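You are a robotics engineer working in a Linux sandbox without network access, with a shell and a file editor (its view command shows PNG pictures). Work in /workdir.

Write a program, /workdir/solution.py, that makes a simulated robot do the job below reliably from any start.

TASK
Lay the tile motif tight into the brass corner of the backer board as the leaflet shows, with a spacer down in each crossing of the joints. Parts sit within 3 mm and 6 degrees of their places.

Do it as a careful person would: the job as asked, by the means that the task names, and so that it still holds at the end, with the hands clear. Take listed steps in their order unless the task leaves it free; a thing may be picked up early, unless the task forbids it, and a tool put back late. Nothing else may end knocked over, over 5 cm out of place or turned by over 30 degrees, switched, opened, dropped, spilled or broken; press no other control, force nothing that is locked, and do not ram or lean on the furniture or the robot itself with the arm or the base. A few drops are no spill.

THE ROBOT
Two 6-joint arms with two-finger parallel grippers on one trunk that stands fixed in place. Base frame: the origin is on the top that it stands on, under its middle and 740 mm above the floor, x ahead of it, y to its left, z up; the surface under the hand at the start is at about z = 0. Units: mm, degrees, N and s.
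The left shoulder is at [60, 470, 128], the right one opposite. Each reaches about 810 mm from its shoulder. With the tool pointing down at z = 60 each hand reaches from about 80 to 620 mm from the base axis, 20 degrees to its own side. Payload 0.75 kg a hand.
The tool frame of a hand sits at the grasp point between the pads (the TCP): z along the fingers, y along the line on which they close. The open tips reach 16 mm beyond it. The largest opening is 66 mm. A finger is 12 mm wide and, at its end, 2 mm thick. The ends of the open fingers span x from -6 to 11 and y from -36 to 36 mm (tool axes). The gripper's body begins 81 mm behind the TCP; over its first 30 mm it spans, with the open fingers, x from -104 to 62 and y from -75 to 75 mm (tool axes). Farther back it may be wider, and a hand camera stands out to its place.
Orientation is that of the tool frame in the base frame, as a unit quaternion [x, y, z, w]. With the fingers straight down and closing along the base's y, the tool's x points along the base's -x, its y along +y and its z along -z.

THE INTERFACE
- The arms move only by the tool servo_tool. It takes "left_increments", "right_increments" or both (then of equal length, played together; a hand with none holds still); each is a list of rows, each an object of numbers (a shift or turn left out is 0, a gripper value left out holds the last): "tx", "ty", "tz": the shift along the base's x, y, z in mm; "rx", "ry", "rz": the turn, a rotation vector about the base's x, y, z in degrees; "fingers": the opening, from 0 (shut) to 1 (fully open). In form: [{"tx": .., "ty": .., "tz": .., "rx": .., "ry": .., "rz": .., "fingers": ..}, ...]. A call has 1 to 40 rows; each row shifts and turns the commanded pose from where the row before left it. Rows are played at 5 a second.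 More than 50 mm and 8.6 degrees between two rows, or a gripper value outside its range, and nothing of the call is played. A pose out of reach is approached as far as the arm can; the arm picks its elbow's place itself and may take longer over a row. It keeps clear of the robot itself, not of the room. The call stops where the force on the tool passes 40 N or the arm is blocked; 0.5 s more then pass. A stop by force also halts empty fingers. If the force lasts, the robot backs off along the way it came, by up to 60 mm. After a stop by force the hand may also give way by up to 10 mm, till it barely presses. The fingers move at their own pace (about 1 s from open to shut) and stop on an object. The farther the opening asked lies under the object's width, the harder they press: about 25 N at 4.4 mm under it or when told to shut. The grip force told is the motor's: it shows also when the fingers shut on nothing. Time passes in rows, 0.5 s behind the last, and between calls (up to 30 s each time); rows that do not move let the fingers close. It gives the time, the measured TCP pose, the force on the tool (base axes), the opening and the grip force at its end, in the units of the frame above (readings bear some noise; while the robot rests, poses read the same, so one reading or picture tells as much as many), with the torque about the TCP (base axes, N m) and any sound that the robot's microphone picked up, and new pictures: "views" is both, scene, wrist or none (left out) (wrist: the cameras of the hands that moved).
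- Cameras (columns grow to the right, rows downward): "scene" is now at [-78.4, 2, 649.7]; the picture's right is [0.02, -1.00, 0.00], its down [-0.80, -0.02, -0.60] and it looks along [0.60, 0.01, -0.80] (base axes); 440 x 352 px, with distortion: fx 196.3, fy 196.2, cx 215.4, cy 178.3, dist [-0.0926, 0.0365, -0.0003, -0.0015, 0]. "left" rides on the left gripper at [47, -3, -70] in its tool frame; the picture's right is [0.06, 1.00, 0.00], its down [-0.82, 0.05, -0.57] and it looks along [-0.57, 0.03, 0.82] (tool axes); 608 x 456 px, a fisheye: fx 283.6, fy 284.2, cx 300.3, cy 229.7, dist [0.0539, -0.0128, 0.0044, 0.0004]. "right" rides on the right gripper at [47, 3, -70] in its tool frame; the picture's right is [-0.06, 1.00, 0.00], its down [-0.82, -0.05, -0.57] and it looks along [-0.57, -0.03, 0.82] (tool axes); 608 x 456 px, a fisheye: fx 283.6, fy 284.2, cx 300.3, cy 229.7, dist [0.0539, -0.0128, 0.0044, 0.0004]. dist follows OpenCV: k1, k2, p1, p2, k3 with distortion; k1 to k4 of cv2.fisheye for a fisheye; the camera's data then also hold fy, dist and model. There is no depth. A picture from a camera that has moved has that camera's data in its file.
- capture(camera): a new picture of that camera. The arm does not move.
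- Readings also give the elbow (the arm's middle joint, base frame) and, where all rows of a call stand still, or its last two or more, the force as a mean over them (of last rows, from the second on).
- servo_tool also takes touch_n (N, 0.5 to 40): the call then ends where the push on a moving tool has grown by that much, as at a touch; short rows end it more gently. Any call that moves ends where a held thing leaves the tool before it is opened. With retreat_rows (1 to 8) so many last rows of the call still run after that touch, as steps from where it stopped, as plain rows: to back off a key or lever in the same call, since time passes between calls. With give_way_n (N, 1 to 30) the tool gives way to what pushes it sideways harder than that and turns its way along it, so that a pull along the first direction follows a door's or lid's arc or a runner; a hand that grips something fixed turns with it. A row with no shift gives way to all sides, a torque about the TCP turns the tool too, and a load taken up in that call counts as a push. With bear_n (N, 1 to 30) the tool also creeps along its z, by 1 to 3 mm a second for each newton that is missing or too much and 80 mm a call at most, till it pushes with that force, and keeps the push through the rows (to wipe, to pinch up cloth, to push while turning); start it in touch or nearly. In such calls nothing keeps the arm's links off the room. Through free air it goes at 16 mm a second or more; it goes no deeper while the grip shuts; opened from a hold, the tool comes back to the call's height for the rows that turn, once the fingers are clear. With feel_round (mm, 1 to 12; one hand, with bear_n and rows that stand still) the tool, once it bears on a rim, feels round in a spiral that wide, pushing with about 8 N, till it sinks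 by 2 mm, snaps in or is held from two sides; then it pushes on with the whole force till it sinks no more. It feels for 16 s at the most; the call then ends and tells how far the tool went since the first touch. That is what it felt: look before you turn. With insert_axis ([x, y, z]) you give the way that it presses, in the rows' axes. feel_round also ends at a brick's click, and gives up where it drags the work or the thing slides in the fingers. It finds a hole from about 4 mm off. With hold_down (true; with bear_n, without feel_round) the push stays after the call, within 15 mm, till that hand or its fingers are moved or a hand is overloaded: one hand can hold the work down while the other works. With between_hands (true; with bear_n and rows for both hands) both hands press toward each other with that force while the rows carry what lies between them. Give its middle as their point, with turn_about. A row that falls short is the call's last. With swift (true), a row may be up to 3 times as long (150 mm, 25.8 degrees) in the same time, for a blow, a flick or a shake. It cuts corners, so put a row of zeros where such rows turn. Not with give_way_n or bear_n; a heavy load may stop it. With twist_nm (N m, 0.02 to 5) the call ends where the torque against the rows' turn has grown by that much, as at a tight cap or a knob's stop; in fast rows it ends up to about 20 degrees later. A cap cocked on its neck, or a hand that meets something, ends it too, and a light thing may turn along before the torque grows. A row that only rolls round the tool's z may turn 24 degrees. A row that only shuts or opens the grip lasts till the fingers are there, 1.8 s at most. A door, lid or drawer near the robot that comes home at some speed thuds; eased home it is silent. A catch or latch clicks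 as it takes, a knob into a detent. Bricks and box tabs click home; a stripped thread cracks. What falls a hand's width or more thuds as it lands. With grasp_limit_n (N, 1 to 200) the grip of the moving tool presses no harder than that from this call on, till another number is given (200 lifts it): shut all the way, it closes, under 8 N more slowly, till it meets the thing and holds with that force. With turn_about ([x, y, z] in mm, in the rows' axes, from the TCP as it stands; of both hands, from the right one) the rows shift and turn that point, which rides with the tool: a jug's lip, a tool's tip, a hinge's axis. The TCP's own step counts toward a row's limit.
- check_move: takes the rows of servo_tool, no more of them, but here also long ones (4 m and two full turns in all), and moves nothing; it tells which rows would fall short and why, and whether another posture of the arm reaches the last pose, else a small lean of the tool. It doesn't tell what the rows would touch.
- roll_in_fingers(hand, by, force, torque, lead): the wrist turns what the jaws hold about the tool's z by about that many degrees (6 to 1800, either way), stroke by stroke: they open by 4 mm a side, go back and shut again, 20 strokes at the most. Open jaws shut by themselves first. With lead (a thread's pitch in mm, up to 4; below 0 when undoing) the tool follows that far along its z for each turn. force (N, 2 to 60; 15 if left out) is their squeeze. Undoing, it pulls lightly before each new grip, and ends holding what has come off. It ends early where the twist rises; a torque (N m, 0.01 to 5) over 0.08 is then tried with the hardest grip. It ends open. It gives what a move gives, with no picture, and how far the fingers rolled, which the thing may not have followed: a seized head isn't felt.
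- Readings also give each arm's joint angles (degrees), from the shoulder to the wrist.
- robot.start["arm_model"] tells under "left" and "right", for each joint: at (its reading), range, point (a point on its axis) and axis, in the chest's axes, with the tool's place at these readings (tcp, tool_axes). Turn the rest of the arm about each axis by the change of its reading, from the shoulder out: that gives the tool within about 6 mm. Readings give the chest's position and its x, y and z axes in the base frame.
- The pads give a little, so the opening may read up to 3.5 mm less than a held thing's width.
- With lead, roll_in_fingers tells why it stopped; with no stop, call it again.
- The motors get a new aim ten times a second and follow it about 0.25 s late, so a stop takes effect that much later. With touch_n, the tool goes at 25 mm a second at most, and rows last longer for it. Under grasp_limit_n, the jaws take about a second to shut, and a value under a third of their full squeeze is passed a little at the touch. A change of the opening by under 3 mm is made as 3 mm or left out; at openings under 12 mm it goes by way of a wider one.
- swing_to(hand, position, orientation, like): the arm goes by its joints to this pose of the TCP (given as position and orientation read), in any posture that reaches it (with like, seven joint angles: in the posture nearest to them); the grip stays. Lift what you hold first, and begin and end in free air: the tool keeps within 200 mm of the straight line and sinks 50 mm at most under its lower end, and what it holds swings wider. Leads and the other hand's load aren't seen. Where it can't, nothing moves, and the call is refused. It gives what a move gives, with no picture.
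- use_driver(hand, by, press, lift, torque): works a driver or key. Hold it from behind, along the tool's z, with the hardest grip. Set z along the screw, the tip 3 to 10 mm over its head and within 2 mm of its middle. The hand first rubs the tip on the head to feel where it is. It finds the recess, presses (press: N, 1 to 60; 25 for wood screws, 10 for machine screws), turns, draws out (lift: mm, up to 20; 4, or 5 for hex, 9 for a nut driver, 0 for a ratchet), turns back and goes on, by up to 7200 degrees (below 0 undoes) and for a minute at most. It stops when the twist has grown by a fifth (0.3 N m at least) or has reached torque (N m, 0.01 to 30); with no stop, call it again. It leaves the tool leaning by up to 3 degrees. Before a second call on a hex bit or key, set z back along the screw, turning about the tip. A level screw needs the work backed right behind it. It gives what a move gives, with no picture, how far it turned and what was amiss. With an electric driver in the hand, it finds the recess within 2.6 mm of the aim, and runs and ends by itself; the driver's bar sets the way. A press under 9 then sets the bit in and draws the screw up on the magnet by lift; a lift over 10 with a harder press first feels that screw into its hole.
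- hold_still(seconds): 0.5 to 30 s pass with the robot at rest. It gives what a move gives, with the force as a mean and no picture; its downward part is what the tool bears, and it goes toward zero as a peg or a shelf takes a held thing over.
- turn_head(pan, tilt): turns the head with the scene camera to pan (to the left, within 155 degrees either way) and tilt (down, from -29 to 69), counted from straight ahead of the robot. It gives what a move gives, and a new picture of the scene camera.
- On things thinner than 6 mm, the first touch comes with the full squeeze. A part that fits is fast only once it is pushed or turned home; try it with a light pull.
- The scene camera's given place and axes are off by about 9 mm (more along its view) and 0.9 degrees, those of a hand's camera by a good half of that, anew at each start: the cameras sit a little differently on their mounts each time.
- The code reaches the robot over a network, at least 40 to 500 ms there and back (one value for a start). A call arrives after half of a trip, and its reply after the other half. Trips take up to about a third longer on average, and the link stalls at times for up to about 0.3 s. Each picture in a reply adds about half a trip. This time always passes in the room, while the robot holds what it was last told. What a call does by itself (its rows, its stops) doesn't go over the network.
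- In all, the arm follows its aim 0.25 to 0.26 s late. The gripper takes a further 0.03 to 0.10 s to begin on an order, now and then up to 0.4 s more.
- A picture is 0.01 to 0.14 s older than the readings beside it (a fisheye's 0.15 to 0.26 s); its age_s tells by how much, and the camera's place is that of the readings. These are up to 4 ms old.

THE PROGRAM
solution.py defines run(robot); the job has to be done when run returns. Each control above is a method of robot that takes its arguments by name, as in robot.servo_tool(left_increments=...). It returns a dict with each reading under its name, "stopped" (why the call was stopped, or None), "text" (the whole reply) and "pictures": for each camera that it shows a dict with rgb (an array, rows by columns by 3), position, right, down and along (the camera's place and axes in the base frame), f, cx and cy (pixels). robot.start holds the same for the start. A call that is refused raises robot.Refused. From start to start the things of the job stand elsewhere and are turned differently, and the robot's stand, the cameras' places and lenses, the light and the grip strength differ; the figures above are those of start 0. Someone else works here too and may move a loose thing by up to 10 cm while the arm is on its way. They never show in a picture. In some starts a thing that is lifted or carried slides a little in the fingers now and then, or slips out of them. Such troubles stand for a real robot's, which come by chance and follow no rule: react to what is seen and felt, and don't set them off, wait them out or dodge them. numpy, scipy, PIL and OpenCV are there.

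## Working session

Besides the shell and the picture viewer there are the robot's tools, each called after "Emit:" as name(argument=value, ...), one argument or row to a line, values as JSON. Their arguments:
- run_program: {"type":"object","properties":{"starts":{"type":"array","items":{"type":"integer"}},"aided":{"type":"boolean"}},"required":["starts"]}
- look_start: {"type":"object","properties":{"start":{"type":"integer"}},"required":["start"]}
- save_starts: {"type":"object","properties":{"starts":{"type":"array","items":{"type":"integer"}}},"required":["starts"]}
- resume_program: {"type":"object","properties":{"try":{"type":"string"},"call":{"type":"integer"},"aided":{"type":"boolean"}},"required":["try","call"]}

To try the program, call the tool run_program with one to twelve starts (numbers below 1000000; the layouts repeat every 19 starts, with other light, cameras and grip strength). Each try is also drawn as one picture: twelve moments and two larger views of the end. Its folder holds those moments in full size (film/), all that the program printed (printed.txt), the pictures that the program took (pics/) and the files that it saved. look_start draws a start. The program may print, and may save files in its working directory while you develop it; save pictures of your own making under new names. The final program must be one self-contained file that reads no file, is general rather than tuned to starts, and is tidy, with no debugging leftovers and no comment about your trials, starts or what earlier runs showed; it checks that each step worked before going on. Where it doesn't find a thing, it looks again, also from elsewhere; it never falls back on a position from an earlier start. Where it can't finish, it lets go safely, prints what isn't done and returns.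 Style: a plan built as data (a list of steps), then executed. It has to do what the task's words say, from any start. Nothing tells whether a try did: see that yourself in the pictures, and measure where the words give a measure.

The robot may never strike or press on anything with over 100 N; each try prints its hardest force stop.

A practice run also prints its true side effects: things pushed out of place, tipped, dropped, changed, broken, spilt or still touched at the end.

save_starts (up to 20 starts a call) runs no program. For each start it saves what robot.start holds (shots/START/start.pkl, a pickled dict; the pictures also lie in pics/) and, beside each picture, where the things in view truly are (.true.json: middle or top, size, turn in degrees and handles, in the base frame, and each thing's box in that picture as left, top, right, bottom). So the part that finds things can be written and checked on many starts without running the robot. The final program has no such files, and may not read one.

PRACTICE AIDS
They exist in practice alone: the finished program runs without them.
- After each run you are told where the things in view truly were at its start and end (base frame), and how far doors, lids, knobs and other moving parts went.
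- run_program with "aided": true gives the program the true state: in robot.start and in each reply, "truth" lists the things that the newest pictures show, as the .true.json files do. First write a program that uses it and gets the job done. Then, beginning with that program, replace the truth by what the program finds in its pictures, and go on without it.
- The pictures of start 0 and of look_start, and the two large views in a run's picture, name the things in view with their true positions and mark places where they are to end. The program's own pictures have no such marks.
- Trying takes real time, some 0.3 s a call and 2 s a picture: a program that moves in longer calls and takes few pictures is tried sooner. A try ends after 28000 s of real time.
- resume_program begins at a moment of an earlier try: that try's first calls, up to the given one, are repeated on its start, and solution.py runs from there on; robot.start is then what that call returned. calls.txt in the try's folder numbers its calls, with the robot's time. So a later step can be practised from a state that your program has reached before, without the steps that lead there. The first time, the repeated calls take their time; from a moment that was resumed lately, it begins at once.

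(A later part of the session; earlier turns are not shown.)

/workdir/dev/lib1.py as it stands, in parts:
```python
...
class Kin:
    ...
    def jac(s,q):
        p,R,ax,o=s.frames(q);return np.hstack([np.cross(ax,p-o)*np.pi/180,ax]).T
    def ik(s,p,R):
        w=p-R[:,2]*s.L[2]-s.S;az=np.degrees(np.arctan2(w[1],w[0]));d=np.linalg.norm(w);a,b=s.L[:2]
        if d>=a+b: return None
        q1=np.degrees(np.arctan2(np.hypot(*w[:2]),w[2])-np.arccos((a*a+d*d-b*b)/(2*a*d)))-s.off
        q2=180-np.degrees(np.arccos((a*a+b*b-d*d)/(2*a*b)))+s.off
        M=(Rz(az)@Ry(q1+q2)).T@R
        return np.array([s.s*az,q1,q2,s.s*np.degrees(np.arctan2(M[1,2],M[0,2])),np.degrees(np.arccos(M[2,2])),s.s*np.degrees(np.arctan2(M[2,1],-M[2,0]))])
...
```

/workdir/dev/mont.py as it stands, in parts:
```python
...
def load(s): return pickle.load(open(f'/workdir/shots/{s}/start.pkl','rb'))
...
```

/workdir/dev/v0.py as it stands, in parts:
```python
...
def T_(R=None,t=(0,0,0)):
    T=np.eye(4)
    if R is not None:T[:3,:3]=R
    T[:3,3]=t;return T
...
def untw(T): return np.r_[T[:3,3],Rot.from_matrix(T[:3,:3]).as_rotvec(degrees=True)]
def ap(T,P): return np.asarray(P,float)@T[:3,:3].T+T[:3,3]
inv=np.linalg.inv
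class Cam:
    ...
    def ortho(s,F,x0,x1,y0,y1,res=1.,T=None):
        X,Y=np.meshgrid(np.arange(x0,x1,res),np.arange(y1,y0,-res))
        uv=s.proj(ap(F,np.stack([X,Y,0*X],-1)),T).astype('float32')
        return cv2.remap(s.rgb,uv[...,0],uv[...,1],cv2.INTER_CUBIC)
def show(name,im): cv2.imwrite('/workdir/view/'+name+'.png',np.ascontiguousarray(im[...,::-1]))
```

View /workdir/view/b.png

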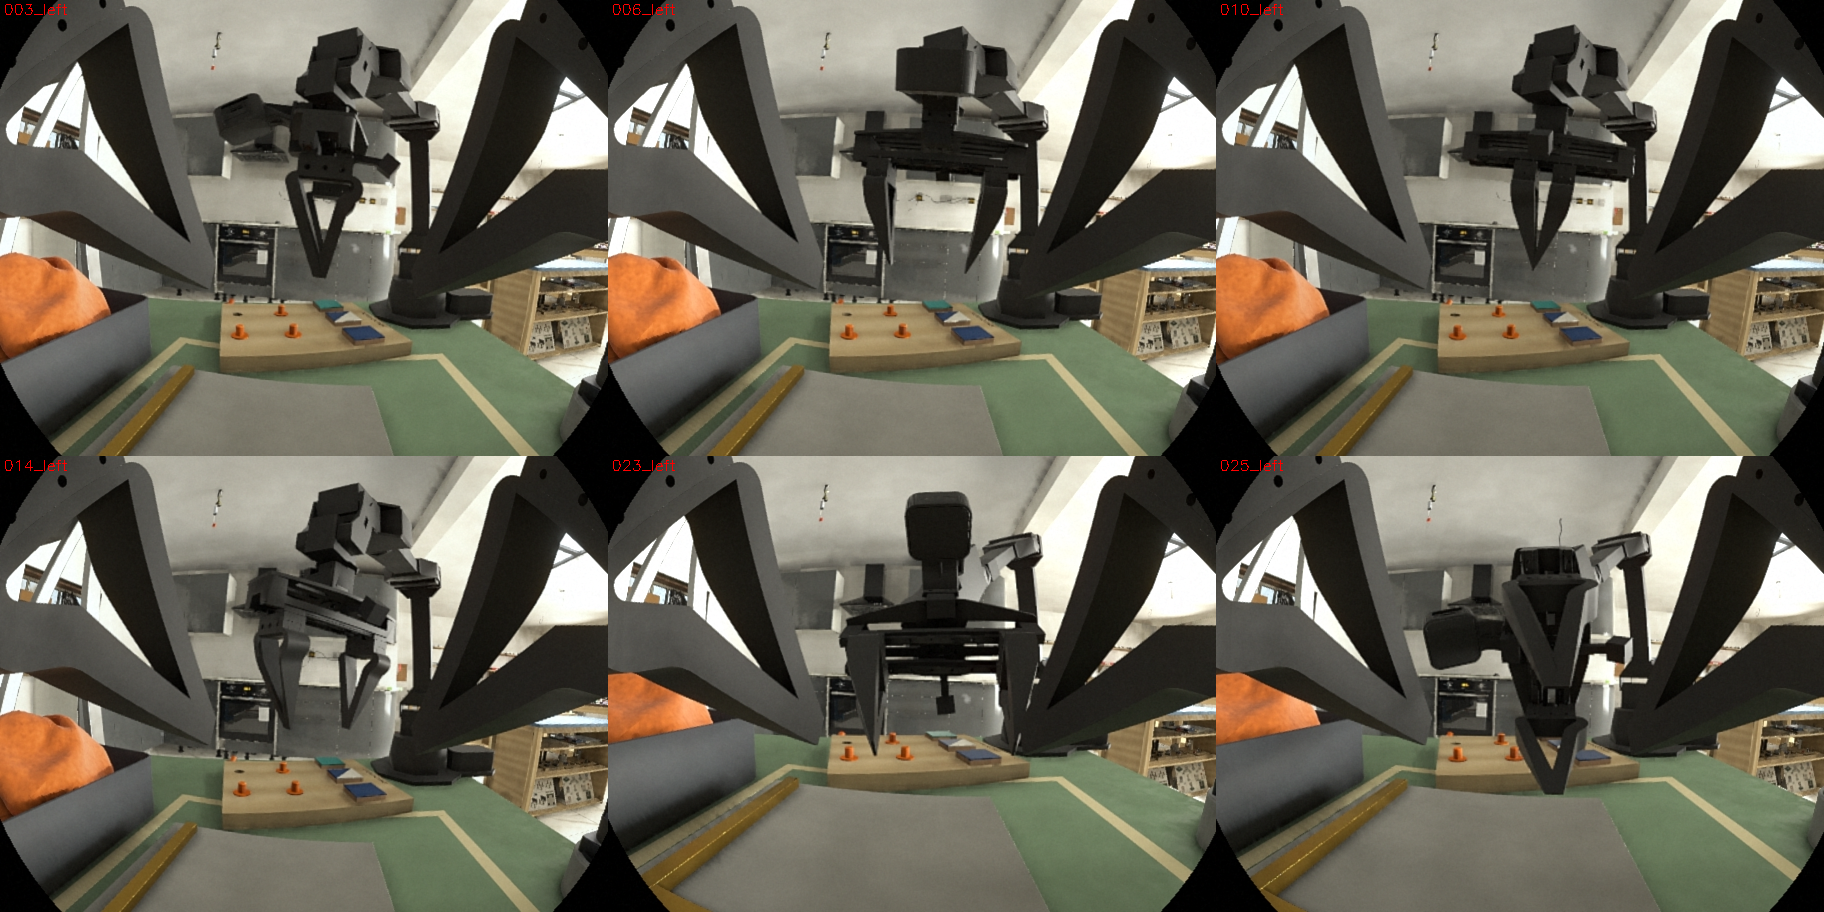

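```bash
cd /workdir; cat > dev/an4.py <<'E'
import sys;sys.path.insert(0,'dev')
from v0 import *
D=pickle.load(open('runs/006_start2/log.pkl','rb'))
L=[l for l in D['log'] if l['r']['pictures'] and 'left' in l['r']['pictures']]
def tool(r,s): return T_(Rot.from_quat(r[s+'_orientation']).as_matrix(),r[s+'_position'])
ims=[]
for i,pl,off in((0,'x',0),(2,'y',0)):
    r=L[i]['r'];c=Cam(r['pictures']['left']);T=tool(r,'right')
    print(ap(inv(T),c.T[:3,3]))
    F=T@(T_(np.array([[1,0,0],[0,0,1],[0,-1,0.]]),[0,off,0]) if pl=='x' else T_(np.array([[0,0,-1],[1,0,0],[0,-1,0.]]),[off,0,0]))
    im=c.ortho(F,-130,100,-40,220,1/3.).astype(float);im=(255*(im/255)**.55).astype('uint8')
    for k in range(-120,101,20):cv2.line(im,((k+130)*3,0),((k+130)*3,999),(255,0,0) if k==0 else (0,160,255),1)
    for k in range(-40,221,20):cv2.line(im,(0,(220-k)*3),(999,(220-k)*3),(255,0,0) if k==0 else (0,160,255),1)
    ims.append(im)
show('a',np.hstack(ims))
E
python3 dev/an4.py
cat > dev/an5.py <<'E'
import sys;sys.path.insert(0,'dev')
from v0 import *
def tool(r,s): return T_(Rot.from_quat(r[s+'_orientation']).as_matrix(),r[s+'_position'])
for s in range(0,19,3):
    d=pickle.load(open(f'shots/{s}/start.pkl','rb'))
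    print([ untw(inv(tool(d,cn))@Cam(d['pictures'][cn]).T) for cn in('left','right')])
E
python3 dev/an5.py
```

```text
[ -3.19 265.36 -23.  ]
[266.07   1.89 -26.86]
[array([ 46.52,  -2.81, -70.17, -28.01, -26.4 ,  83.67]), array([ 46.46,   3.42, -70.44, -26.83, -28.47,  90.23])]
[array([ 47.71,  -2.89, -70.05, -28.01, -26.33,  83.52]), array([ 47.46,   1.62, -70.43, -26.71, -28.53,  90.11])]
[array([ 47.06,  -2.2 , -69.95, -27.97, -26.47,  83.72]), array([ 47.64,   3.67, -70.46, -26.89, -28.52,  90.25])]
[array([ 46.86,  -2.12, -70.06, -28.11, -26.46,  83.57]), array([ 47.92,   3.73, -70.55, -26.9 , -28.51,  90.07])]
[array([ 47.41,  -3.35, -69.96, -28.04, -26.46,  83.63]), array([ 46.46,   1.87, -70.04, -26.91, -28.68,  90.27])]
[array([ 47.19,  -2.36, -69.66, -28.14, -26.58,  83.62]), array([ 47.92,   3.47, -70.34, -26.78, -28.52,  90.24])]
[array([ 47.42,  -3.24, -69.94, -28.16, -26.5 ,  83.59]), array([ 46.46,   2.49, -70.26, -26.87, -28.6 ,  90.14])]
```

View /workdir/view/a.png

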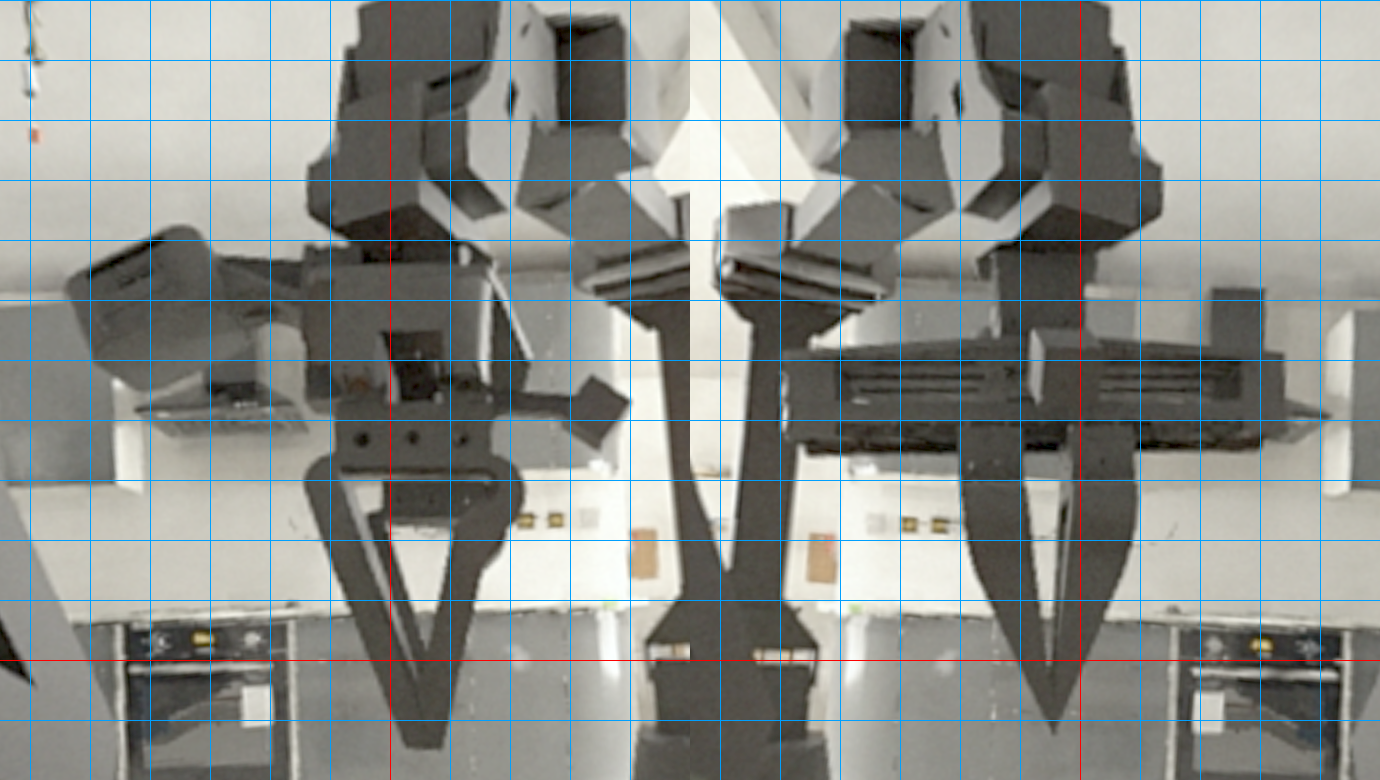

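```bash
cd /workdir; cat > dev/an6.py <<'E'
import sys;sys.path.insert(0,'dev')
from lib1 import *
np.set_printoptions(precision=2,suppress=True,linewidth=220,floatmode='fixed',sign=' ')
for f in sys.argv[1:]:
    D=pickle.load(open(f'runs/{f}/log.pkl','rb'))
    K={s:Kin(D['start'],s) for s in('left','right')}
    rows=[]
    for l in D['log']:
        if l['tag']!='fric':continue
        s=l['side'];r=l['r'];k=K[s]
        qm=k.ik(np.array(r[s+'_position']),Rot.from_quat(r[s+'_orientation']).as_matrix())
        J=k.jac(qm);tau=J[:3].T@r[s+'_wrist_force']*(180/np.pi/1000)+J[3:].T@r[s+'_moment']
        rows.append((s,l['q'],qm-l['q'],tau))
    sg=np.array([1,-1,1,1,1,1])
    for i in range(0,len(rows),5):
        g=rows[i:i+5];a=(g[0][2]+g[1][2])/2;b=(g[3][2]+g[4][2])/2;ta=(g[0][3]+g[1][3])/2;tb=(g[3][3]+g[4][3])/2
        print(g[0][0][0],g[2][1].round().astype(int),'bias',(a+b)/2,'fric',(b-a)/2*sg,'tb',((ta+tb)/2)[:3],'tf',((tb-ta)/2*sg)[:3])
    print('rep noise',np.std([rows[i+k][2]-rows[i+k+1][2] for i in range(0,len(rows),5) for k in(0,3)],0)/1.41)
E
python3 dev/an6.py 006_start3 006_start16
```

```text
l [ 59  43  47   0  90  59] bias [ 0.03 -0.21  1.77 -0.12 -0.99  0.13] fric [ 0.11  1.17  0.54  0.20  0.17  0.11] tb [ 0.07  0.13 -0.11] tf [ 0.16 -1.09  2.99]
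l [ 52  19  87   0  74 -38] bias [-0.61  0.51 -0.27  1.28  1.29 -0.89] fric [ 0.10  1.13  0.45  0.19  0.21 -0.09] tb [-0.27  0.17 -0.09] tf [ 0.14 -0.40  2.56]
l [ 28  13  97   0  71  28] bias [-0.34 -0.19  0.51  0.52  0.03 -0.50] fric [ 0.13  1.02  0.40  0.19  0.23  0.06] tb [-0.01 -0.00 -0.31] tf [ 0.19 -0.43  2.36]
l [ 41 -23 136   0  67  41] bias [-0.37 -1.46 -0.04  0.28  1.06 -0.45] fric [ 0.00  0.57  0.48  0.31  0.13 -0.16] tb [-0.02  0.10 -0.01] tf [ 0.15 -0.41  2.14]
l [60 23 88 -8 40 15] bias [-0.36  0.14  0.79  1.65 -0.10 -1.60] fric [ 0.08  1.13  0.47  0.29  0.15 -0.10] tb [-0.01  0.50  0.29] tf [-0.24  0.03  2.09]
r [ 59  43  47   0  90  59] bias [ 0.03  0.29  1.00 -0.09 -0.48 -0.00] fric [ 0.08  1.18  0.56  0.19  0.12  0.16] tb [ 0.13  0.43  0.39] tf [ 0.12 -0.81  2.53]
r [ 52  19  87   0  74 -38] bias [-0.47  0.70 -0.31  0.96  1.17 -0.79] fric [ 0.10  1.16  0.49  0.20  0.13  0.11] tb [-0.03  0.23  0.33] tf [ 0.14  0.03  1.59]
r [ 28  12  97   0  71  28] bias [-0.22 -0.02  0.40  0.36  0.10 -0.41] fric [ 0.10  1.03  0.41  0.26  0.31  0.03] tb [-0.11  0.15 -0.07] tf [-0.11 -0.09  2.16]
r [ 41 -23 136   0  67  41] bias [-0.18 -1.04 -0.12  0.14  0.89 -0.27] fric [-0.07  0.50  0.40  0.38  0.19 -0.31] tb [ 0.03 -0.03 -0.45] tf [ 0.15 -0.31  1.70]
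r [60 23 88 -8 40 15] bias [-0.29  0.31  0.69  1.32 -0.21 -1.34] fric [ 0.10  1.13  0.39  0.40  0.21 -0.20] tb [-0.08  0.01 -0.31] tf [-0.12  0.39  1.66]
rep noise [ 0.11  0.16  0.18  0.19  0.13  0.19]
l [ 59  43  47   0  90  59] bias [-0.05 -0.56  2.43  0.18 -1.13 -0.12] fric [ 0.15  1.27  0.78  0.20  0.04  0.16] tb [-0.43  0.49  0.35] tf [-0.22 -1.37  3.19]
l [ 52  19  87   0  74 -38] bias [-0.61  0.71 -0.62  1.30  1.87 -0.89] fric [ 0.15  0.96  0.35  0.28  0.22  0.01] tb [ 0.06  0.14 -0.05] tf [ 0.24 -0.45  2.55]
l [ 28  13  97   0  71  28] bias [-0.55 -0.46  0.71  0.71  0.16 -0.88] fric [ 0.12  0.84  0.35  0.13  0.42  0.12] tb [ 0.00  0.11 -0.09] tf [ 0.12 -0.39  2.65]
l [ 41 -23 136   0  67  41] bias [-0.77 -1.39 -0.14  0.54  1.35 -1.03] fric [ 0.10  0.41  0.35  0.32  0.23  0.01] tb [-0.07  0.16  0.12] tf [ 0.04 -0.47  2.24]
l [60 23 88 -8 40 15] bias [-0.40 -0.08  0.84  1.77  0.18 -1.83] fric [ 0.09  1.16  0.65  0.27  0.08 -0.08] tb [ 0.05  0.31  0.02] tf [ 0.22 -0.26  2.21]
r [ 59  43  47   0  90  59] bias [ 0.05  0.28  1.00 -0.21 -0.43  0.08] fric [ 0.11  1.24  0.75  0.25 -0.29  0.25] tb [ 0.18  0.88  1.15] tf [-0.03 -0.06  1.20]
r [ 52  19  87   0  74 -38] bias [-0.53  0.71  0.13  1.24  0.61 -0.74] fric [ 0.21  1.09  0.26  0.14  0.22  0.21] tb [-0.13  0.29  0.16] tf [ 0.05 -0.07  2.03]
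r [ 28  13  97   0  71  28] bias [-0.15  0.02  0.71  0.32 -0.19 -0.30] fric [ 0.13  1.19  0.55  0.21  0.13  0.12] tb [ 0.01  0.20 -0.10] tf [ 0.19 -0.43  2.31]
r [ 41 -23 136   0  67  41] bias [ 0.01 -0.91 -0.01  0.07  0.58  0.01] fric [ 0.10  0.63  0.49  0.23 -0.01 -0.02] tb [-0.01  0.16 -0.01] tf [ 0.06 -0.21  1.75]
r [60 23 88 -8 40 15] bias [-0.32  0.34  0.77  1.36 -0.19 -1.21] fric [ 0.20  0.97  0.25  0.14  0.31  0.14] tb [ 0.06  0.44  0.49] tf [ 0.03  0.22  1.70]
rep noise [ 0.09  0.16  0.17  0.13  0.15  0.22]
```

```bash
cd /workdir; cat > dev/an7.py <<'E'
import sys;sys.path.insert(0,'dev')
from v0 import *
ims=[]
for f,x0 in(('runs/006_start2/pics/003_left.png',0),('runs/004_start5/pics/012_right.png',0)):
    im=cv2.imread(f)[::-1,::-1,::-1].astype(float)
    im=(255*np.clip(im/160,0,1)**.7).astype('uint8')[:330]
    im=cv2.resize(im,None,fx=2.6,fy=2.6,interpolation=cv2.INTER_CUBIC)
    ims.append(im)
show('a',np.vstack(ims))
E
python3 dev/an7.py
```

```text
(no output)
```

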